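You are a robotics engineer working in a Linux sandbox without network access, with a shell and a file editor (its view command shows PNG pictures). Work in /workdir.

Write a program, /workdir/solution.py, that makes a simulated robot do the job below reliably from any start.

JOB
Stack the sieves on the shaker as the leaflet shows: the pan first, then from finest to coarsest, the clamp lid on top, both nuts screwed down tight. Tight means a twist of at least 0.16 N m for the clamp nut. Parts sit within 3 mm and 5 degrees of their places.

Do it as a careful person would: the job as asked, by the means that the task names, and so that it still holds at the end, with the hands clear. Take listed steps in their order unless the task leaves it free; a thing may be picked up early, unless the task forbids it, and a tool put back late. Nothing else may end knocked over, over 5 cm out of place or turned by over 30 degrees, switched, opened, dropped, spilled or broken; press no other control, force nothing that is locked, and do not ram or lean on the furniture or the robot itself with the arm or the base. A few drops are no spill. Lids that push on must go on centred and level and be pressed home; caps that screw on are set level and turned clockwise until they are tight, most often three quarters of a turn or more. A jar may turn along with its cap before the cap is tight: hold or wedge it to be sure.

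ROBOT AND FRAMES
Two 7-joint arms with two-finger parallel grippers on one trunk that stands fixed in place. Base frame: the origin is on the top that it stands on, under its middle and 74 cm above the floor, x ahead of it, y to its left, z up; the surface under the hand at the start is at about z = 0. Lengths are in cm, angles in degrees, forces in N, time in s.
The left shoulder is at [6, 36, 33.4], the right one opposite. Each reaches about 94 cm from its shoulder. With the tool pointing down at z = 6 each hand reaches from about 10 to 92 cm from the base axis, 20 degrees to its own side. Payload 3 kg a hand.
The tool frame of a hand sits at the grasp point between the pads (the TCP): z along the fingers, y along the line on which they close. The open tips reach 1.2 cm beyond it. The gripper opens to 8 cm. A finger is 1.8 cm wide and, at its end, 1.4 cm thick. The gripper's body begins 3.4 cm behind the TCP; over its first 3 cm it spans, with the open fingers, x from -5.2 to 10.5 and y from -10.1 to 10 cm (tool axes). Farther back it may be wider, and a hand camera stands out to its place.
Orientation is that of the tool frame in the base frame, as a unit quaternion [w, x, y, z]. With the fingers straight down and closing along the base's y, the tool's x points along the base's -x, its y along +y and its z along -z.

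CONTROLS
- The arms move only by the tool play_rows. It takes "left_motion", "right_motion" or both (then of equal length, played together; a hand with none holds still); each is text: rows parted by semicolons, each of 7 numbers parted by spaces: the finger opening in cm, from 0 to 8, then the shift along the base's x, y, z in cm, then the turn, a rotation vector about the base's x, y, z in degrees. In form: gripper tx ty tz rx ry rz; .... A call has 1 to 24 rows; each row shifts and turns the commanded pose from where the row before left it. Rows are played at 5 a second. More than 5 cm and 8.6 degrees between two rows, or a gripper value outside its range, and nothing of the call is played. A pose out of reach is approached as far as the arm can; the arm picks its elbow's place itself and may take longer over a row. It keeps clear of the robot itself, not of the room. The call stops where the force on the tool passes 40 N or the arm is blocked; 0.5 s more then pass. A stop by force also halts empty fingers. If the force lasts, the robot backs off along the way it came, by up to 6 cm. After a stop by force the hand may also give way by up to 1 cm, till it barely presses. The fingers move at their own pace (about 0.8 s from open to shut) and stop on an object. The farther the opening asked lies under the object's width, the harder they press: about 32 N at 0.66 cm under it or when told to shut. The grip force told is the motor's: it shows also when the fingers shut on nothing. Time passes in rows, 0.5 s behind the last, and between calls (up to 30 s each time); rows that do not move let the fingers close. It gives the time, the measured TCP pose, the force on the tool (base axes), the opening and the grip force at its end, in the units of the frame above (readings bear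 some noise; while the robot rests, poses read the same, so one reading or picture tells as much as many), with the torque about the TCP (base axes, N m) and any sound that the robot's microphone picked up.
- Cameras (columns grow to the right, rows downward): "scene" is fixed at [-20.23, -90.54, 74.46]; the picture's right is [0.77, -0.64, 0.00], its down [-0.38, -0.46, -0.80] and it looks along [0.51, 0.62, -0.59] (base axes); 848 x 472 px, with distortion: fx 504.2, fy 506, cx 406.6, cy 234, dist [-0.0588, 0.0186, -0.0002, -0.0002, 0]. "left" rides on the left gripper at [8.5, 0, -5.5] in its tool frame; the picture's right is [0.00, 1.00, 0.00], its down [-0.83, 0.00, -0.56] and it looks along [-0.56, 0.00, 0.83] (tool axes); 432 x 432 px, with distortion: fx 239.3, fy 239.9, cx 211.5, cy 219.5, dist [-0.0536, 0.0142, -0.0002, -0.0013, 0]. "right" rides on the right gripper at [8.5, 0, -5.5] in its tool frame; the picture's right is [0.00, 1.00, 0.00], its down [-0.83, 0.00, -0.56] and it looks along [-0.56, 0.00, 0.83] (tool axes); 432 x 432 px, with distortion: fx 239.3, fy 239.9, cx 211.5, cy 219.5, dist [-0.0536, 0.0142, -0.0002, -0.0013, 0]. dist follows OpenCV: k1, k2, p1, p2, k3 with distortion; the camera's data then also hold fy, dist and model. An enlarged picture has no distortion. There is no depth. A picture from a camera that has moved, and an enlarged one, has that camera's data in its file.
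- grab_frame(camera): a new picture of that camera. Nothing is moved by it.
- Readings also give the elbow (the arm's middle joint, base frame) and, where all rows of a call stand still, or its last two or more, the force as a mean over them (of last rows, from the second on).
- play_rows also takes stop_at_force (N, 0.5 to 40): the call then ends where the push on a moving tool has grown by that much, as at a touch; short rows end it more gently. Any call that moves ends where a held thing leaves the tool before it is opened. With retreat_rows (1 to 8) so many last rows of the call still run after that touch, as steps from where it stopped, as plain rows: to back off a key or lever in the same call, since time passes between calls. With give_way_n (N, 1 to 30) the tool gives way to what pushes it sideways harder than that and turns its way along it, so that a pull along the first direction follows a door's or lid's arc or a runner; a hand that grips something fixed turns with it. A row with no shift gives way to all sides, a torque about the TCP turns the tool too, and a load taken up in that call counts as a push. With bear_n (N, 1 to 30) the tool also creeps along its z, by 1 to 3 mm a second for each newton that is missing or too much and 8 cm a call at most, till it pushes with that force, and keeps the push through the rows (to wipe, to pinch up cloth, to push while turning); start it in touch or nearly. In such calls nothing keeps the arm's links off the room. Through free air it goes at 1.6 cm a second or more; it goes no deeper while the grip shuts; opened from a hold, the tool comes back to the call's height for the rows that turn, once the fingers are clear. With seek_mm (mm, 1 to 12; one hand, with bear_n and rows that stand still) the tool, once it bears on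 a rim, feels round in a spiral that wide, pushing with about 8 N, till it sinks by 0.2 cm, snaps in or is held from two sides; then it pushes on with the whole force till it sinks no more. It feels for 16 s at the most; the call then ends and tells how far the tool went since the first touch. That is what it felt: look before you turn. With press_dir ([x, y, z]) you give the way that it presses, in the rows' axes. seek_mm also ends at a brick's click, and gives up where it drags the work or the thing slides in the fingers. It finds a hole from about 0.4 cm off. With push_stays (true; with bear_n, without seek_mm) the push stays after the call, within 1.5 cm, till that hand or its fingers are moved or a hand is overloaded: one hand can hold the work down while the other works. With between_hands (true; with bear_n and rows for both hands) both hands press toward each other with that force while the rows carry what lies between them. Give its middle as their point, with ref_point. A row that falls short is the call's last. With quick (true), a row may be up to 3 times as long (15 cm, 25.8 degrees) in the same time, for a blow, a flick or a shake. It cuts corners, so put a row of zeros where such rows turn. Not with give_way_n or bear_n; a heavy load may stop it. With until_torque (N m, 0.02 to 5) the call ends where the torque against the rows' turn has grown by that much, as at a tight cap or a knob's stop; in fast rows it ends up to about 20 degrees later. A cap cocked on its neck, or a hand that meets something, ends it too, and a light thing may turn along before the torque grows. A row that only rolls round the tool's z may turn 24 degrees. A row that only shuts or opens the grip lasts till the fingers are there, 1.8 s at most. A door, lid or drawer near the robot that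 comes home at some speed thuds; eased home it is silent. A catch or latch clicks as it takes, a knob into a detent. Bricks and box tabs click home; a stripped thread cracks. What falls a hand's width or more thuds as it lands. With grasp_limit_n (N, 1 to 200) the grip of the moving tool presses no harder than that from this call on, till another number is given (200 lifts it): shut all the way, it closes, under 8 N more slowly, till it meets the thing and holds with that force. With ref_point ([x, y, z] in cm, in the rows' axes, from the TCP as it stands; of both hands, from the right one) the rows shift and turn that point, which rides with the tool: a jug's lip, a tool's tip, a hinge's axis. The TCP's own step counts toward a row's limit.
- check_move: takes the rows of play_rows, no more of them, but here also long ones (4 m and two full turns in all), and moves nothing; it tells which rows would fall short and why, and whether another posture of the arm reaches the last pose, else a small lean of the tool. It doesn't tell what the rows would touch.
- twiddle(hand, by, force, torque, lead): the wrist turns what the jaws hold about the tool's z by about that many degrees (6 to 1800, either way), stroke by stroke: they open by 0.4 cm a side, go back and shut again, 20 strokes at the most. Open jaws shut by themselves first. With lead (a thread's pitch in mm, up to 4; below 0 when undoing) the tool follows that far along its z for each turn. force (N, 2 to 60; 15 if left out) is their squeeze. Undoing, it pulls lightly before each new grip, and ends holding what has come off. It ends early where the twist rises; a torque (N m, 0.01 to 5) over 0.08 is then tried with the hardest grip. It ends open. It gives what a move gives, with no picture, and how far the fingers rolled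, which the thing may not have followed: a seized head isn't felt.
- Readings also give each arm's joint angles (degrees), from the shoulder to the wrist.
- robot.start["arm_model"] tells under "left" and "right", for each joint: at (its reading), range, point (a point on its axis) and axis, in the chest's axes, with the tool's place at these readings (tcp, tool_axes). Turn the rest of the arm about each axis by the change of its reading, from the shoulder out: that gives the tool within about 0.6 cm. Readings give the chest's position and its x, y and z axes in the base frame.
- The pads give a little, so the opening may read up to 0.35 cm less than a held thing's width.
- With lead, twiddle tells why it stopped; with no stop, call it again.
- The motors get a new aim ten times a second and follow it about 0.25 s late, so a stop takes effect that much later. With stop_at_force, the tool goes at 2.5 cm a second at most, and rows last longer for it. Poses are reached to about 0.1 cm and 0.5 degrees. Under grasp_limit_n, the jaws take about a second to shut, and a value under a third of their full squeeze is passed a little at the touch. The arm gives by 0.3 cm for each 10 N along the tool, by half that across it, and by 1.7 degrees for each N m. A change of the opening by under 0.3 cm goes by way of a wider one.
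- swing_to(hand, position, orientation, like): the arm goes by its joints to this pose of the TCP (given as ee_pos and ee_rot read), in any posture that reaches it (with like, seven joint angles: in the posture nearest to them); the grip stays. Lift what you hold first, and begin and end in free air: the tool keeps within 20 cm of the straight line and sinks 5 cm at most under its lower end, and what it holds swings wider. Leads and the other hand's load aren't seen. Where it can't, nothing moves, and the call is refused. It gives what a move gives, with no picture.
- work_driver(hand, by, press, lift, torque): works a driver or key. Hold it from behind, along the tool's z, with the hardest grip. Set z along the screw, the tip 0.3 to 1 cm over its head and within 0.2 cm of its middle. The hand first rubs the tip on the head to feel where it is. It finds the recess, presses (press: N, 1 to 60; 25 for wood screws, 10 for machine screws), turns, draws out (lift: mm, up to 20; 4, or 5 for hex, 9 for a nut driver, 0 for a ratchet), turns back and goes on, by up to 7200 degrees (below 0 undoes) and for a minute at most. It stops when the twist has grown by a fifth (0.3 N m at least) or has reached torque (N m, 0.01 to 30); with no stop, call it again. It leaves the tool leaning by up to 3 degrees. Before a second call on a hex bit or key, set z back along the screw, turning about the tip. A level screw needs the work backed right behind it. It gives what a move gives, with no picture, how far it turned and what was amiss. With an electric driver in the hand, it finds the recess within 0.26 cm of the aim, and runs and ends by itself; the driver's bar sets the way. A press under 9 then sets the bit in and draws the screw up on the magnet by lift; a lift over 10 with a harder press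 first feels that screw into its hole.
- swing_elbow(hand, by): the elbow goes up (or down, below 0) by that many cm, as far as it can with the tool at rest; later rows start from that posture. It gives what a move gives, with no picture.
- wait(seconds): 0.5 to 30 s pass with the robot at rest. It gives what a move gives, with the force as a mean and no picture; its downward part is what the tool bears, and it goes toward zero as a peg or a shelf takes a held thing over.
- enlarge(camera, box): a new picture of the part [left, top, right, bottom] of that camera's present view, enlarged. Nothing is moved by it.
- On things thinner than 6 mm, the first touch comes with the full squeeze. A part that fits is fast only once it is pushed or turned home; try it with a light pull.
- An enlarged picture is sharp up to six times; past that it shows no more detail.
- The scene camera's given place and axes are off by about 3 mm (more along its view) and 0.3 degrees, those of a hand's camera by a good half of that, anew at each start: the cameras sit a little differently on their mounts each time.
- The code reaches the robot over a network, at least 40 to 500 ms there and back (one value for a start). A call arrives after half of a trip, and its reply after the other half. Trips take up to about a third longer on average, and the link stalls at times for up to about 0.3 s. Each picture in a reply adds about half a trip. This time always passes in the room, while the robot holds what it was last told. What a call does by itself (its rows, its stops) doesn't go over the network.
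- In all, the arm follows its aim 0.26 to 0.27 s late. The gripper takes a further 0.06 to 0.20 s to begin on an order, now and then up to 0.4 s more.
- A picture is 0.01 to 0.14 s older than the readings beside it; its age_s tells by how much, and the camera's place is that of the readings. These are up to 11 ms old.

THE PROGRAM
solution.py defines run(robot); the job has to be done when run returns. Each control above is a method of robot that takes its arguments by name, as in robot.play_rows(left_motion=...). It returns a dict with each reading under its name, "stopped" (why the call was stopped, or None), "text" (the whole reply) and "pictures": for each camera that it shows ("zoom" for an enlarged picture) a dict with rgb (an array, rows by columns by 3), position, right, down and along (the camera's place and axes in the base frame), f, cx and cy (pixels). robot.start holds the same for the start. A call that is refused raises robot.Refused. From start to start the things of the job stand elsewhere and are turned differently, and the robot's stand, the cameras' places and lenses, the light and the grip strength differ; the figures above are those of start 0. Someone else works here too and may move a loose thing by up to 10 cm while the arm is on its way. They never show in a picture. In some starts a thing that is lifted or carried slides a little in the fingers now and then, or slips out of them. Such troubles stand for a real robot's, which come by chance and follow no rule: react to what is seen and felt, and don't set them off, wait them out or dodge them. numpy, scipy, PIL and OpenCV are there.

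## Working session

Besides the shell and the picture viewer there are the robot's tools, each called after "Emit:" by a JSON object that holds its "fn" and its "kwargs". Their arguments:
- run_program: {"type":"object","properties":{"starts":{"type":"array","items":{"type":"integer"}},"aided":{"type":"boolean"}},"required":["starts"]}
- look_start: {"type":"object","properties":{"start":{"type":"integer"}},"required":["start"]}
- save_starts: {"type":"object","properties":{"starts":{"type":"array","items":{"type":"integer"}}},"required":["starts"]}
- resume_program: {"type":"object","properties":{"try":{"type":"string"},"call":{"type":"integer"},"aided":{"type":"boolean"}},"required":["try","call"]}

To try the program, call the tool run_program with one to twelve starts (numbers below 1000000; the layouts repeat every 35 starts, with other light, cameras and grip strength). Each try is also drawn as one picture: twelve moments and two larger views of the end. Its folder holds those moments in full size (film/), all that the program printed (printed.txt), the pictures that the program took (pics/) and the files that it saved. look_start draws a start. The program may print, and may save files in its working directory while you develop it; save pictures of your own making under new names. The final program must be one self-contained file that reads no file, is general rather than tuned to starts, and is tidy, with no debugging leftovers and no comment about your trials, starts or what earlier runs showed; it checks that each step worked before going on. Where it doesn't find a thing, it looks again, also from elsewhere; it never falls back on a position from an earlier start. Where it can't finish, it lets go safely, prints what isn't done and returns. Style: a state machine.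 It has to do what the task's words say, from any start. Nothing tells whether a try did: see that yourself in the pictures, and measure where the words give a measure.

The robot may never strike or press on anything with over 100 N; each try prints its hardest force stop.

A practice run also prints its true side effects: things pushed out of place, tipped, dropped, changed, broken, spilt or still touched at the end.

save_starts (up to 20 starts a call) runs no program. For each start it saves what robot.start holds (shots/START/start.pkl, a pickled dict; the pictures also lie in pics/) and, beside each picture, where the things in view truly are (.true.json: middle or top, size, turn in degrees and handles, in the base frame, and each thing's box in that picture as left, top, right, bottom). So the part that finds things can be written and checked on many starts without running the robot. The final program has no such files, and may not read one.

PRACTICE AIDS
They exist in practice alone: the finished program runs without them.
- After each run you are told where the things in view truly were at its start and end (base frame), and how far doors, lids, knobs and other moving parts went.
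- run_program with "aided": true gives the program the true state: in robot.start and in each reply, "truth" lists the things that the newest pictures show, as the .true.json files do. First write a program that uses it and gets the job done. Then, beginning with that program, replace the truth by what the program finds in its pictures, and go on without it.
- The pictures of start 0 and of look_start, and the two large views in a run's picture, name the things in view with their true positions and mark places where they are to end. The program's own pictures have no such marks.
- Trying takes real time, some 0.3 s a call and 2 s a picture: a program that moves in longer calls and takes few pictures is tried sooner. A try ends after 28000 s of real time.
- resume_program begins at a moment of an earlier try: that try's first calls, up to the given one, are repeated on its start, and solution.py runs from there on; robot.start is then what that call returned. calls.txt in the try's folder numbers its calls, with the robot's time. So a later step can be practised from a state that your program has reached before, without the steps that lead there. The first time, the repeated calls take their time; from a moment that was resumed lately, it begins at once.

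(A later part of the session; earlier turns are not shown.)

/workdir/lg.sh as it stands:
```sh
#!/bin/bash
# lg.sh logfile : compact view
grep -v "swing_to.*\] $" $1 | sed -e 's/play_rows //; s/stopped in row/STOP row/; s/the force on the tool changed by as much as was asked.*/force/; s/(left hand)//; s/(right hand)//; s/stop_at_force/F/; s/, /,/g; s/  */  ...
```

```bash
cd /workdir && ./lg.sh runs/018_start3/log.txt | sed -n '4,200p'; tail -8 runs/018_start3/log.txt
```

```text
CALIBRATE begins after call 23
 calibration 5 [-0.15 0.04 -0.17 -0.08 -0.11 -0.14] [35.06 15.05 0. ] r[-0. -0. -0.1] 0.021
 calibration 5 [ 0.06 0.17 -0.14 0.02 0.04 -0.04] [35.01 14.93 0.08] r[-0. -0. 0.] 0.023
CHOOSE begins after call 86
 plan pan left grip [ 0. -5.12 2.9 ] pick [18.67 -3.3 -0.16] r[ 0. 0. -90.] [ 57. 5. 8. 151. -2. 24. -23.] place [35.01 14.93 5.35] r[ -0. -0. -100.] [ 31. -23. 2. 148. 1. 55. -68.] 0.8s
APPROACH begins after call 86
 pick [18.76 -3.11 0.11] r[ 0. 0. -90.]
GRASP begins after call 90
 #91 87s l p[23.82,-2.97,7.02] F[0.5,0.2,-1.0] T[0.03,-0.02,0.05] w2.96 q[58,14,7,150,-5,16,-21]   err [-0.08 0.07 0.04] [ 0.03 0.13 -0.02]
 #92 90s l {'F': 6} p[24.09,-3.1,3.01] F[0.7,-0.1,-0.2] T[0.0,-0.02,-0.02] w2.96 q[60,21,4,148,-8,10,-18]   err [ 0.19 -0.06 0.03] [-0.05 -0.27 0.14]
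 #93 90s l p[23.85,-3.1,2.92] F[0.4,-0.6,0.9] T[-0.03,0.0,0.01] w2.96 q[60,21,4,148,-8,10,-18]   err [-0.05 -0.06 -0.06] [ 0.03 -0.19 0.14]
 #94 91s l p[23.85,-3.1,3.01] F[-0.4,-0.2,0.7] T[-0.01,0.01,0.03] w2.96 q[60,21,4,148,-8,10,-18]   err [-0.03 -0.03 0.06] [-0.06 -0.19 0.08]
 #95 93s l p[23.8,-3.05,2.99] F[0.7,-0.3,0.4] T[-0.06,-0.02,0.01] w0.39 q[59,21,5,148,-8,11,-19] 
 grip [ 0.14 -5.08 2.9 ] [-0.35 0.21 -0.22] w 0.39 score 0.90
 #98 97s l p[24.04,-3.0,11.81] F[1.1,0.3,-1.2] T[-0.01,-0.06,-0.01] w0.39 q[55,5,10,151,-2,24,-24]   err [ 0.12 0.05 -0.2 ] [ 0.04 0.06 -0.23]
 grip [ 0.14 -5.09 2.9 ] [-0.24 0.14 -0.21] w 0.39 score 0.77
CARRY begins after call 100
 grip [ 0.14 -5.08 2.89] [-0.33 0.1 -0.2 ] w 0.39 score 0.71
SEAT begins after call 104
 #105 104s l p[40.04,13.88,29.74] F[-0.2,0.5,-2.1] T[-0.03,-0.06,-0.01] w0.39 q[31,-22,2,147,1,55,-68]   err [ 0.01 -0.04 -0.03] [ 0.08 -0.03 0.03]
 #106 112s l {'F': 8} p[40.05,13.72,10.26] F[0.0,0.7,-2.0] T[-0.03,-0.06,-0.01] w0.39 q[30,5,3,155,0,21,-67]   err [ 0.02 -0.2 0.23] [ 0.08 -0.03 0.03]
 grip [ 0.15 -5.07 2.91] [-0.49 0.2 -0.17] w 0.39 score 0.80
 #109 115s l p[40.06,14.12,9.29] F[0.4,0.3,-1.6] T[-0.03,-0.06,0.0] w0.39 q[30,7,3,155,1,19,-69]   err [0.03 0.21 0.03] [-0.37 0.19 -0.26]
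 #110 115s l p[40.08,13.94,9.24] F[0.0,-0.1,-1.5] T[-0.01,-0.02,0.02] w0.39 q[30,7,3,154,1,20,-68]   err [ 0.04 -0.05 -0.03] [ 0.2 0.32 -0.16]
 #111 116s l p[40.07,13.93,9.19] F[0.4,0.6,-1.8] T[-0.03,-0.03,0.0] w0.39 q[30,7,2,155,-1,19,-67]   err [ 0.02 0.01 -0.06] [ 0.31 -0.27 0.33]
 #112 117s l p[40.07,13.93,9.2] F[0.7,-0.2,-1.6] T[-0.02,0.0,0.0] w0.39 q[30,7,2,155,-1,19,-67]   err [ 0.02 0.01 -0.03] [ 0.2 -0.07 0.13]
 #113 118s l p[39.98,13.94,9.22] F[0.6,-0.5,-1.1] T[-0.04,-0.04,-0.01] w0.39 q[30,7,3,155,0,19,-68]   err [-0.07 0.02 -0.02] [-0.02 0.19 -0.35]
 #114 119s l p[39.98,13.94,9.2] F[0.5,0.0,-0.5] T[-0.02,-0.08,-0.02] w0.39 q[30,7,3,155,1,18,-68]   err [-0.03 0.02 -0.05] [-0.28 -0.21 0.1 ]
 #115 119s l p[39.98,13.93,9.27] F[-0.3,-0.1,-0.5] T[-0.05,-0.06,0.01] w0.39 q[30,7,3,155,1,18,-68]   err [-0.03 0.01 0.03] [-0.14 -0.09 -0. ]
 #116 120s l p[40.06,14.01,9.33] F[1.0,-0.4,-1.2] T[0.0,-0.08,-0.01] w0.39 q[30,7,2,155,0,19,-68]   err [0.05 0.09 0.06] [ 0.19 0.04 -0.01]
 #117 122s l {'F': 5} p[39.96,13.86,8.46] F[0.0,3.3,0.5] T[0.02,-0.03,-0.15] w0.39 q[30,8,3,154,0,18,-67]   err [-0.07 -0.05 0.05] [ 0.27 0.13 -0.17]
 #118 123s l {'F': 5} p[40.0,13.89,8.29] F[-1.6,2.3,1.2] T[0.08,-0.05,-0.16] w0.39 q[30,9,3,154,0,18,-67] ["STOP row 3 : force  err [-0.03 -0.02 0.48] [ 0.11 0.15 -0.17]
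RELEASE begins after call 118
 #119 125s l p[40.01,13.88,8.29] F[0.0,0.7,0.7] T[-0.02,0.01,0.01] w2.98 q[30,9,3,154,0,18,-67] 
 #120 127s l {'F': 6} p[39.93,13.93,11.05] F[0.0,0.1,-0.1] T[0.0,0.01,0.01] w2.98 q[29,3,4,155,2,22,-69]   err [-0.08 0.05 -0.24] [-0.72 0.15 0.58]
 #121 130s l p[39.94,13.76,30.95] F[0.7,0.0,-0.1] T[0.02,-0.01,-0.01] w2.98 q[29,-23,3,146,3,57,-69]   err [ 0.01 -0.17 0.06] [0. 0. 0.]
CHECK begins after call 121
 #122 131s l p[39.94,13.75,30.92] F[-0.2,-0.7,-0.5] T[0.01,0.01,0.01] w8.02 q[29,-23,3,146,3,57,-69] 
 placed pan [ 0.05 -0.03 -0.02] r[-0.7 -0.8 0. ]
CHOOSE begins after call 124
 plan sieve with wires 1.6 mm apart left grip [ 0. -5.12 2.9 ] pick [17.15 52. -0.11] r[ 0. 0. -90.] [ 36. 13. -90. 158. -149. -25. 7.] place [35. 14.93 8.35] r[ -0. -0. -100.] [ 31. -23. 2. 148. 1. 55. -68.] 0.6s
APPROACH begins after call 124
 pick [17.21 52.05 0.09] r[ 0. 0. -90.]
GRASP begins after call 129
 #130 142s l p[22.41,52.2,7.09] F[0.0,0.3,-0.6] T[0.0,0.01,-0.02] w2.99 q[3,16,-62,161,-129,-18,-17]   err [0.05 0.11 0.1 ] [ 0.28 -0.13 0.36]
 #131 144s l {'F': 6} p[22.31,51.98,3.0] F[0.8,-0.5,0.4] T[0.02,-0.04,-0.02] w2.99 q[-48,16,-16,163,-116,-4,-37]   err [-0.05 -0.11 0.01] [-0.04 0.19 -0.13]
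 #132 145s l p[22.34,52.09,2.97] F[-0.3,1.3,-1.1] T[0.01,0.01,-0.02] w2.99 q[-47,16,-16,163,-116,-5,-37]   err [-0.02 -0. -0.02] [-0.2 0.03 -0.13]
 #133 147s l p[22.3,52.04,2.97] F[-0.1,0.1,0.4] T[0.06,-0.03,-0.01] w0.45 q[-47,16,-16,163,-116,-5,-37] 
 grip [ 0.07 -5.09 2.88] [-0.33 0.33 -0.1 ] w 0.45 score 0.81
 #136 151s l p[22.36,51.99,11.8] F[-0.4,-0.2,-1.4] T[0.03,-0.05,0.0] w0.45 q[36,14,-92,159,-145,-26,1]   err [-0.01 -0.02 -0.15] [-0.04 -0.43 -0.18]
 grip [ 0.09 -5.09 2.88] [-0.36 0.29 -0.05] w 0.45 score 0.69
CARRY begins after call 138
 grip [ 0.09 -5.07 2.88] [-0.53 0.28 -0.03] w 0.45 score 0.69
SEAT begins after call 145
 #146 163s l p[40.08,14.05,29.65] F[0.2,-0.3,-1.5] T[0.0,-0.08,-0.01] w0.45 q[31,-22,2,147,2,55,-69]   err [ 0.02 0.01 -0.06] [-0.17 0.06 0.01]
 #147 171s l {'F': 8} p[40.16,14.11,13.25] F[-0.1,-0.6,-0.4] T[0.0,-0.05,0.01] w0.45 q[31,-1,2,155,2,26,-69]   err [0.1 0.07 0.28] [-0.17 0.06 0.01]
 grip [ 0.09 -5.06 2.93] [-0.76 0.52 0.06] w 0.45 score 0.71
 #150 173s l p[40.05,13.92,12.11] F[-0.2,-0.8,-0.8] T[0.03,-0.08,-0.04] w0.45 q[31,1,2,155,2,24,-69]   err [-0.01 -0.11 -0.11] [-0.02 -0.23 -0.1 ]
 #151 174s l p[40.01,14.03,12.2] F[-0.5,0.9,-0.9] T[-0.05,-0.08,-0.02] w0.45 q[31,1,2,155,1,24,-68]   err [-0.05 0.04 0.02] [0.25 0.09 0.01]
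 #152 174s l p[40.11,14.11,12.25] F[0.1,-0.5,-0.5] T[-0.03,-0.04,-0.01] w0.45 q[31,1,2,155,1,25,-68]   err [0.07 0.08 0.04] [ 0.14 -0. -0.09]
 #153 175s l p[40.03,14.02,12.22] F[0.1,-0.6,-1.0] T[-0.02,-0.08,0.0] w0.45 q[31,1,2,155,2,25,-69]   err [-0.05 -0.04 -0.01] [-0.24 0.27 -0.06]
 #154 176s l p[40.04,14.02,12.18] F[0.6,0.0,-1.4] T[-0.03,-0.05,0.01] w0.45 q[31,1,2,155,2,24,-69]   err [-0.01 -0.01 -0.04] [ 0.08 0.15 -0.06]
 #155 177s l p[40.04,14.01,12.23] F[-0.2,0.2,-0.7] T[-0.04,-0.06,0.05] w0.45 q[31,1,2,155,2,24,-68]   err [-0.01 -0.02 0.02] [ 0.15 -0.18 0.26]
 #156 178s l p[40.05,14.01,12.23] F[-0.2,0.7,-1.1] T[-0.01,-0.07,-0.01] w0.45 q[31,1,2,155,2,24,-68]   err [-0. -0.01 0. ] [ 0.09 -0.05 0.14]
 #157 178s l p[40.05,14.01,12.23] F[-1.0,0.3,-1.1] T[-0.05,-0.04,0.0] w0.45 q[31,1,2,155,2,24,-68]   err [-0.01 -0.01 0. ] [ 0.09 -0.05 0.14]
 #158 180s l {'F': 5} p[39.94,14.08,11.31] F[-0.2,-0.5,-0.4] T[0.02,-0.07,0.03] w0.45 q[31,3,2,155,2,23,-70]   err [-0.12 0.05 -0.06] [-0.16 0.11 -0.35]
 #159 181s l {'F': 5} p[40.05,14.08,11.29] F[-0.2,-0.1,-0.1] T[0.02,-0.06,0.03] w0.45 q[31,3,2,155,2,23,-70] ["STOP row 2 : force  err [-0.01 0.05 0.52] [-0.16 0.11 -0.26]
RELEASE begins after call 159
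 #160 183s l p[40.05,14.08,11.3] F[0.3,-0.3,0.4] T[-0.03,0.02,0.01] w2.95 q[31,3,2,155,2,22,-70] 
 #161 185s l {'F': 6} p[40.06,14.03,14.15] F[-0.4,-1.2,0.5] T[0.02,0.0,0.07] w2.95 q[30,-2,2,155,2,28,-70]   err [ 0.01 -0.05 -0.15] [0. 0. 0.]
 #162 187s l p[40.16,13.93,31.07] F[-1.1,-0.5,-0.2] T[-0.03,-0.02,-0.03] w2.95 q[30,-23,2,146,2,58,-69]   err [ 0.1 -0.1 0.21] [0. 0. 0.]
CHECK begins after call 162
 #163 189s l p[40.16,13.92,31.05] F[-0.3,-0.2,0.3] T[0.02,0.01,-0.01] w7.97 q[30,-23,2,146,2,58,-69] 
 placed sieve with wires 1.6 mm apart [ 0.41 -0.03 -0.76] r[ 0. -3.5 -0. ]
CHOOSE begins after call 165
 plan sieve with wires 3.1 mm apart right grip [0. 5.12 2.9 ] pick [ 38.01 -24.79 -0.09] r[ 0. 0. 135.] [ -3. -1. 26. 159. 1. 22. -113.] place [35.05 15.05 11.27] r[ 0. -0. 99.9] [ 61. 14. -4. 105. 1. 61. -44.] 0.8s
APPROACH begins after call 165
 pick [ 38.21 -24.55 0.05] r[ 0. 0. 135.]
GRASP begins after call 172
 #173 203s r p[41.82,-20.93,6.92] F[-0.2,0.2,0.4] T[-0.02,-0.02,-0.03] w2.98 q[6,10,14,157,-11,14,-105]   err [0.05 0.05 0.01] [-0.05 0.12 0.09]
 #174 206s r {'F': 6} p[41.77,-20.96,2.89] F[0.2,0.5,0.6] T[-0.02,0.04,0.01] w2.98 q[12,18,7,155,-18,6,-99]   err [-0. 0.02 -0.02] [ 0.18 -0.23 -0.01]
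 #175 207s r p[41.76,-20.95,2.9] F[0.5,0.3,-0.4] T[-0.05,0.09,-0.02] w0.46 q[12,18,7,155,-18,7,-99] 
 grip [0.06 5.08 2.81] [-0.08 0. -0.13] w 0.46 score 0.84
 #178 211s r p[41.53,-21.09,11.94] F[-0.6,-0.7,-1.4] T[0.01,-0.03,0.01] w0.46 q[3,-1,20,159,1,22,-113]   err [-0.26 -0.09 -0.01] [-0.1 -0.11 -0.13]
 grip [0.1 5.08 2.83] [ 0.15 0.3 -0.18] w 0.46 score 0.80
CARRY begins after call 180
 grip [0.08 5.06 2.86] [ 0.44 0.12 -0.25] w 0.46 score 0.78
SEAT begins after call 184
 #185 218s r p[39.98,15.9,29.76] F[-0.2,0.4,-1.3] T[0.02,-0.07,0.01] w0.46 q[58,14,-2,105,1,61,-44]   err [-0.02 -0.02 0.06] [-0. 0.16 0.09]
 #186 224s r {'F': 8} p[39.84,15.93,15.81] F[-0.5,-0.3,-1.3] T[0.02,-0.06,0.03] w0.46 q[57,25,0,112,1,44,-44]   err [-0.16 0.01 -0.06] [ 0.1 -0.08 -0.07]
 grip [0.07 5.06 2.86] [ 0.46 0.12 -0.27] w 0.46 score 0.65
 #189 227s r p[40.14,15.92,15.12] F[0.1,0.1,-1.1] T[-0.02,-0.04,-0.03] w0.46 q[57,26,0,111,1,43,-44]   err [ 0.13 0.02 -0.03] [ 0.03 -0.09 -0.05]
 #190 228s r p[40.13,15.92,15.13] F[0.2,0.1,-1.6] T[0.02,-0.08,-0.01] w0.46 q[57,26,0,111,1,43,-44]   err [ 0.07 0.01 -0.01] [ 0.02 -0.05 0.13]
 #191 228s r p[39.99,15.96,15.21] F[0.8,-0.6,-1.4] T[0.0,-0.08,-0.04] w0.46 q[57,26,0,111,1,43,-44]   err [-0.07 0.05 0.07] [ 0.02 -0.05 0.07]
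 #192 229s r p[40.04,15.92,15.15] F[-0.2,1.0,-1.6] T[-0.01,-0.08,0.04] w0.46 q[57,26,0,111,1,43,-44]   err [ 0.04 -0.01 -0.03] [ 0.02 -0.05 -0.09]
 #193 231s r {'F': 5} p[39.99,15.89,14.24] F[0.7,0.9,-1.6] T[0.02,-0.05,0.01] w0.46 q[57,26,0,112,1,42,-44]   err [-0.02 -0.01 -0.06] [ 0.03 -0.09 0.11]
 #194 232s r {'F': 5} p[40.0,15.91,14.18] F[-0.6,1.1,-0.2] T[0.0,-0.07,-0.01] w0.46 q[57,27,0,111,1,43,-43] ["STOP row 2 : force  err [-0.01 0.01 0.48] [-0.32 0.21 -0.46]
RELEASE begins after call 194
 #195 234s r p[40.0,15.91,14.17] F[-0.6,-0.1,-0.1] T[0.0,0.03,0.0] w3.06 q[57,27,0,111,1,43,-43] 
 #196 236s r {'F': 6} p[39.97,15.88,17.18] F[-0.5,0.0,0.5] T[-0.01,0.02,0.0] w3.06 q[57,24,0,111,1,46,-43]   err [-0.03 -0.03 0.01] [0. 0. 0.]
 #197 238s r p[40.08,16.0,30.73] F[0.3,-0.4,0.6] T[0.0,-0.03,0.01] w3.06 q[55,14,1,104,0,63,-43]   err [ 0.11 0.12 -0.18] [0. 0. 0.]
CHECK begins after call 197
 #198 240s r p[40.09,16.0,30.7] F[-0.5,-0.4,0.3] T[0.0,-0.01,0.0] w7.94 q[55,14,1,104,0,63,-43] 
 placed sieve with wires 3.1 mm apart [0.07 0.01 0.01] r[ 0.2 -0.1 -0. ]
CHOOSE begins after call 200
 plan sieve with wires 5.7 mm apart right grip [ 0. -5.12 2.9 ] pick [22.15 29.7 -0.1 ] r[ 0. 0. 165.] [ 77. 30. -1. 110. 0. 40. -89.] place [35.05 15.05 14.27] r[ 0. -0. 79.9] [ 58. 6. 8. 116. -1. 58. -14.] 0.7s
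APPROACH begins after call 200
 !! approach Refused('it found no way there; nothing moved')
 pick [22.15 29.7 -0.1 ] r[ 0. 0. 165.]

   #198 240s play_rows r  p[40.09, 16.0, 30.7] F[-0.5, -0.4, 0.3] T[0.0, -0.01, 0.0] w7.94 q[55, 14, 1, 104, 0, 63, -43] 
  placed sieve with wires 3.1 mm apart [0.07 0.01 0.01] r[ 0.2 -0.1 -0. ]
CHOOSE begins after call 200
  plan sieve with wires 5.7 mm apart right grip [ 0.   -5.12  2.9 ] pick [22.15 29.7  -0.1 ] r[  0.   0. 165.] [ 77.  30.  -1. 110.   0.  40. -89.] place [35.05 15.05 14.27] r[ 0.  -0.  79.9] [ 58.   6.   8. 116.  -1.  58. -14.] 0.7s
APPROACH begins after call 200
   #201 244s swing_to r  p[20.83, 24.7, 31.79] F[0.3, 0.7, -0.2] T[0.02, 0.01, 0.02] w7.94 q[75, 14, 2, 102, -1, 64, -88] 
  !! approach Refused('it found no way there; nothing moved')
  pick [22.15 29.7  -0.1 ] r[  0.   0. 165.]
```

```bash
cd /workdir && wc -l src/*.py && cat src/p1_base.py && cat src/p2_arm.py
```

```text
  116 src/p1_base.py
  192 src/p2_arm.py
  336 src/p3_vision.py
  105 src/p4_hand.py
  381 src/p5_job.py
 1130 total
"""Stack the pan and the sieves on the shaker, fit the clamp lid and screw both nuts tight.

The program is a state machine (class Job).  It finds the things with the hand cameras by
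fitting edge models to the pictures, plans the arms' ways in joint space, and checks every
step by touch and by sight.  Lengths are in cm, angles in degrees, the frame is the base's.
"""
import itertools
from dataclasses import dataclass
from enum import Enum

import cv2
import numpy as np
from scipy.optimize import least_squares
from scipy.sparse.csgraph import dijkstra
from scipy.spatial.transform import Rotation

# ---------------------------------------------------------------- the things' dimensions
# Each thing's frame has its origin in the middle of its underside, with z up.
SIEVE_R, SIEVE_INNER_R, SIEVE_H = 5.32, 5.0, 3.8     # the pan is shaped like a sieve
SKIRT_R, SKIRT_H = 4.85, 0.8                         # the part that nests in the one below
BAND_Z = (1.4, 3.25)                                 # the coloured band round a sieve
DECK_HALF, DECK_Z = (6.48, 10.5), 5.1                # the shaker; its rods lie on its y axis
HOUSING_HALF = (8.5, 12.0)
RING_R, RING_Z = (5.0, 5.725), 6.07
ROD_Y, ROD_R, ROD_Z, TIP_R = 8.85, 0.4, 23.9, 0.3
LID_DISC_Z, BAR_Z, BAR_HALF = 1.06, 1.97, 1.4        # the lid; its bar lies on its x axis
HOLE_R, KNOB_HALF, KNOB_Z = 0.54, (2.4, 1.1), 4.2
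NUT_R, NUT_LOBE, NUT_BORE_R = 1.75, 0.21, 0.47
NUT_COLLAR_H, NUT_H, THREAD_PITCH = 0.5, 2.0, 0.125
LEAFLET_HALF, LEAFLET_TOP = 21.0, (15.3, 26.5)

X, Y, Z = np.eye(3)
DOWN = np.diag([-1.0, 1.0, -1.0])                    # the tool with its fingers straight down


# ---------------------------------------------------------------- frames
def _turns(degrees, i, j):
    a = np.radians(np.asarray(degrees, float))
    m = np.broadcast_to(np.eye(3), a.shape + (3, 3)).copy()
    m[..., i, i] = m[..., j, j] = np.cos(a)
    m[..., j, i], m[..., i, j] = np.sin(a), -np.sin(a)
    return m


def rot_y(degrees):
    return _turns(degrees, 2, 0)


def rot_z(degrees):
    return _turns(degrees, 0, 1)


def rot(vector):
    return Rotation.from_rotvec(vector, degrees=True).as_matrix()


def rot_vector(matrix):
    return Rotation.from_matrix(matrix).as_rotvec(degrees=True)


def wrap(degrees, period=360):
    return (degrees + period / 2) % period - period / 2


def norm(v):
    return np.linalg.norm(v, axis=-1)


def unit(v):
    return v / np.maximum(norm(v), 1e-9)[..., None]


@dataclass
class Pose:
    p: np.ndarray
    r: np.ndarray

    @staticmethod
    def upright(x, y, z=0.0, yaw=0.0):
        return Pose(np.array([x, y, z], float), rot_z(yaw))

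    def __mul__(self, other):
        return Pose(self.p + self.r @ other.p, self.r @ other.r)

    def __call__(self, points):
        return np.asarray(points, float) @ self.r.T + self.p

    def inverse(self):
        return Pose(-self.p @ self.r, self.r.T)

    def raised(self, height):
        return Pose(self.p + height * Z, self.r)

    def turned(self, yaw):
        return Pose(self.p, rot_z(yaw) @ self.r)

    def levelled(self):
        return Pose.upright(*self.p, self.yaw)

    def nudged(self, step):
        """Shifted by step[:3] and turned by step[3:], both along its own axes."""
        return self * Pose(np.asarray(step[:3], float), rot(step[3:]))

    @property
    def yaw(self):
        return np.degrees(np.arctan2(self.r[1, 0], self.r[0, 0]))

    @property
    def tilt(self):
        return np.degrees(np.arccos(min(1.0, abs(self.r[2, 2]))))


class Trouble(Exception):
    """A step did not work; the state machine decides what to do about it."""


# ---------------------------------------------------------------- arms and what is in their way
class Obstacles:
    """Upright cylinders and boxes on the table, and a limit to the right of the work."""

    def __init__(self, right_limit):
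        self.right_limit = right_limit
        self.cylinders, self.boxes = [], []

    def cylinder(self, centre, radius, top):
        self.cylinders.append([centre[0], centre[1], radius, top])

    def box(self, pose, half):
        self.boxes.append((pose, np.array(half, float)))

    def distance(self, points):
        d = np.minimum(points[..., 2] + 1.0, points[..., 1] - self.right_limit)
        for x, y, radius, top in self.cylinders:
            side = np.hypot(points[..., 0] - x, points[..., 1] - y) - radius
            d = np.minimum(d, np.hypot(np.maximum(side, 0), np.maximum(points[..., 2] - top, 0)))
        for pose, half in self.boxes:
            d = np.minimum(d, norm(np.maximum(np.abs((points - pose.p) @ pose.r) - half, 0)))
        return d


class Arm:
    """Kinematics and shape of one arm.  The left one is the mirror image of the right one."""

    UPPER, FORE, WRIST = np.array([[8.25, 0, 31.6], [-8.25, 0, 38.4], [-8.8, 0, 20.7]])
    PARKED = np.array([0.0, -30, 0, 60, 0, 150, 0])
    # Balls (x, y, z, radius) that cover the links, each in the frame of its link.
    UPPER_BALLS = [[2, 0, 24, 6.5], [8.25, 4, 31.6, 7], [8.25, -4, 31.6, 7]]
    FORE_BALLS = [[0, 0, -32, 6.5], [0, 0, -25, 6], [0, 5, -18, 5], [0, 8, -12, 4.3],
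                  [0, 8.5, -6, 4.5], [0, 8.5, 0, 5.2], [0, 4, 0, 5.4], [0, 0, 0, 5.2]]
    WRIST_BALLS = [[-4.4, 0, 0, 5]] + [[-8.8, 0, z, 4.7] for z in (-3.5, 0, 3.5, 7)]
    HAND_BALLS = ([[x, y, z, 2.1] for y in np.linspace(-8.4, 8.4, 8)
                   for x, z in ((0, -5.3), (-1.2, -8.2), (1.2, -8.2))]
                  + [[0, -6.4, -12.5, 2.6], [-3.5, 0, -5.6, 2.3], [-3.5, 0, -7.5, 2.3],
                     [8.9, 0, -6.2, 2.2], [5.5, 0, -8, 1.5]])

    def __init__(self, name, start):
        model = start["arm_model"][name]
        self.name = name
        self.side = 1 if name == "right" else -1
        self.shoulder = np.add(model["point"][1], start["chest position"])
        self.low, self.high = np.array(model["range"], float).T

    def frames(self, q):
        """Origins and axes of upper arm, forearm, wrist and tool, for postures q (..., 7)."""
        q = np.moveaxis(np.asarray(q, float), -1, 0)
        upper = rot_z(self.side * q[0]) @ rot_y(q[1]) @ rot_z(self.side * q[2])
        bent = upper @ rot_y(q[3])
        fore = bent @ rot_z(self.side * q[4])
        wrist = fore @ rot_y(q[5])
        centre = self.shoulder + upper @ self.UPPER + bent @ self.FORE
        return [(np.broadcast_to(self.shoulder, centre.shape), upper), (centre, fore),
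                (centre, wrist), (centre + wrist @ self.WRIST, wrist @ rot_z(self.side * q[6]))]

    def tool(self, q):
        return Pose(*self.frames(q)[3])

    def margin(self, q):
        return np.minimum(q - self.low, self.high - q).min(-1)

    def postures(self, pose):
        """All postures that put the tool at the pose, for closely spaced angles of joint 7."""
        q7 = np.arange(self.low[6] + 3, self.high[6] - 2, 3.0)
        wrist = pose.r @ rot_z(-self.side * q7)
        reach = pose.p - wrist @ self.WRIST - self.shoulder
        a, b = norm(self.UPPER), norm(self.FORE)
        kink = np.arctan2(*self.UPPER[::2]) - np.arctan2(*self.FORE[::2])
        found = []
        with np.errstate(invalid="ignore", divide="ignore"):
            q4 = np.degrees(kink + np.arccos((norm(reach) ** 2 - a * a - b * b) / (2 * a * b)))
            w = rot_y(-q4) @ self.UPPER + self.FORE
            m = np.einsum("nji,nj->ni", wrist, reach)
            spread = np.arccos(w[:, 2] / np.hypot(m[:, 0], m[:, 2]))
            for sign in (1, -1):
                q6 = wrap(np.degrees(np.arctan2(-m[:, 0], m[:, 2]) + sign * spread) - 70) + 70
                fore = wrist @ rot_y(-q6)
                n = np.einsum("nji,nj->ni", fore, reach)
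                q5 = np.degrees(np.arctan2(-n[:, 1] / w[:, 0], n[:, 0] / w[:, 0]))
                upper = fore @ rot_z(-q5) @ rot_y(-q4)
                q1 = np.degrees(np.arctan2(upper[:, 1, 2], upper[:, 0, 2]))
                q2 = np.degrees(np.arccos(upper[:, 2, 2].clip(-1, 1)))
                q3 = np.degrees(np.arctan2(upper[:, 2, 1], -upper[:, 2, 0]))
                for turn, lean in ((0, q2), (180, -q2)):
                    found.append(np.stack([self.side * wrap(q1 + turn), lean,
                                           self.side * wrap(q3 + turn), q4,
                                           self.side * q5, q6, q7], 1))
            q = np.vstack(found)
            return q[self.margin(q) > 2]

    def strain(self, q):
        """How far postures are from an easy one: elbow up, nothing twisted or near its end."""
        elbow = self.frames(q)[0][1] @ self.UPPER
        return (0.12 * np.maximum(0, 16 - self.margin(q)) + 0.006 * np.abs(q[..., 2])
                + 0.008 * np.abs(q[..., 4]) + 0.1 * np.maximum(0, 22 - elbow[..., 2])
                + 0.06 * np.maximum(0, 62 - q[..., 3]))

    def nearest(self, pose, q):
        """The posture at the pose into which posture q goes over, or None."""
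        options = self.postures(pose)
        if not len(options):
            return None
        change = np.abs(options - q)
        change[:, 0] = change[:, 2] = np.abs((options - q)[:, [0, 2]].sum(1))
        best = np.argmin(0.02 * norm(change) + 0.003 * norm(options - q) + self.strain(options))
        return options[best] if change[best].max() < 70 else None

    def clearance(self, q, obstacles, extra=()):
        """Least gap between arm and obstacles; extra holds more balls, in the tool's frame."""
        mirror = [1, self.side, 1, 1]
        links = [np.multiply(balls, mirror) for balls in
                 (self.UPPER_BALLS, self.FORE_BALLS, self.WRIST_BALLS, self.HAND_BALLS)]
        links[3] = np.vstack([links[3], np.reshape(extra, (-1, 4))])
        centres = np.concatenate([p[..., None, :] + balls[:, :3] @ np.swapaxes(r, -1, -2)
                                  for (p, r), balls in zip(self.frames(q), links)], -2)
        radii = np.concatenate([balls[:, 3] for balls in links])
        gap = obstacles.distance(centres)
        own = centres[..., len(links[0]) + 2:, :] - self.shoulder
        column = np.hypot(np.hypot(own[..., 0], own[..., 1]), np.maximum(own[..., 2], 0)) - 7.5
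        gap[..., len(links[0]) + 2:] = np.minimum(gap[..., len(links[0]) + 2:], column)
        return (gap - radii).min(-1)

    def best_posture(self, pose, obstacles, extra=(), gap=1.5):
        """The easiest posture at the pose that keeps the gap, and its strain; or None, inf."""
        q = self.postures(pose)
        if len(q):
            strain = self.strain(q)
            order = np.argsort(strain)[:24]
            room = self.clearance(q[order], obstacles, extra)
            cost = np.where(room > gap, strain[order] + 0.4 * np.maximum(0, 4 - room), np.inf)
            if np.isfinite(cost.min()):
                return q[order[cost.argmin()]], cost.min()
        return None, np.inf

    def waypoints(self, start, goal):
        """Postures by way of which the arm may go from start to goal."""
        vias = [start, goal]
        for q in (start, goal):
            pose = self.tool(q)
            vias += [self.nearest(pose.raised(h), q) for h in (6, 13, 20, 27)]
            vias += [q + [0, lean, 0, bend, 0, 0, 0]
                     for lean, bend in ((0, -18), (0, -36), (-15, 0), (-15, -25))]
        for q1, (q2, q4), share in itertools.product(
                range(-40, 90, 20), ((-20, 160), (10, 135), (-35, 142), (-5, 122), (-15, 110)),
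                (0.2, 0.8)):
            vias.append([q1, q2, 0, q4, 0, 180 - q2 - q4, start[6] + share * (goal - start)[6]])
        return np.array(vias[:2] + [q for q in vias[2:]
                                    if q is not None and self.margin(np.array(q)) > 3])

    def route(self, start, goal, obstacles, extra=(), max_tilt=180):
        """Postures from start to goal with clear straight lines in joint space between them."""
        vias = self.waypoints(start, goal)
        room = self.clearance(vias, obstacles, extra)
        keep = (room > 2.5) | (np.arange(len(vias)) < 2)
        vias, room = vias[keep], room[keep]
        lengths = norm((vias[:, None] - vias) * [1, 1.3, 0.7, 1, 0.5, 0.5, 0.3]) + 10
        checked = set()
        for _ in range(400):
            total, before = dijkstra(lengths, indices=0, return_predecessors=True)
            if not np.isfinite(total[1]):
                break
            path = [1]
            while path[0] != 0:
                path.insert(0, before[path[0]])
            for i, j in zip(path, path[1:]):
                if (i, j) in checked:
                    continue
                q = np.linspace(vias[i], vias[j], 3 + int(np.abs(vias[i] - vias[j]).max() / 1.5))
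                tilt = np.degrees(np.arccos(-self.frames(q)[3][1][:, 2, 2].clip(-1, 1)))
                needed = min(2.5, min(room[i], room[j]) - 0.2)
                if tilt.max() > max_tilt or self.clearance(q, obstacles, extra).min() < needed:
                    lengths[i, j] = lengths[j, i] = 0
                    break
                checked.add((i, j))
            else:
                return vias[path]
        return None

    def legs(self, start, goal, bend):
        """A line in joint space, cut so that the tool strays little from a plain move."""
        for count in range(1, 16):
            stops = np.linspace(start, goal, 2 * count + 1)
            p, r = self.frames(stops)[3]
            turn = rot_vector(r[2::2] @ np.swapaxes(r[:-1:2], 1, 2))
            stray = rot_vector(rot(turn / 2) @ r[:-1:2] @ np.swapaxes(r[1::2], 1, 2))
            if norm(stray).max() < bend and norm(p[1::2] - (p[2::2] + p[:-1:2]) / 2).max() < 5:
                break
        return stops[2::2]
```

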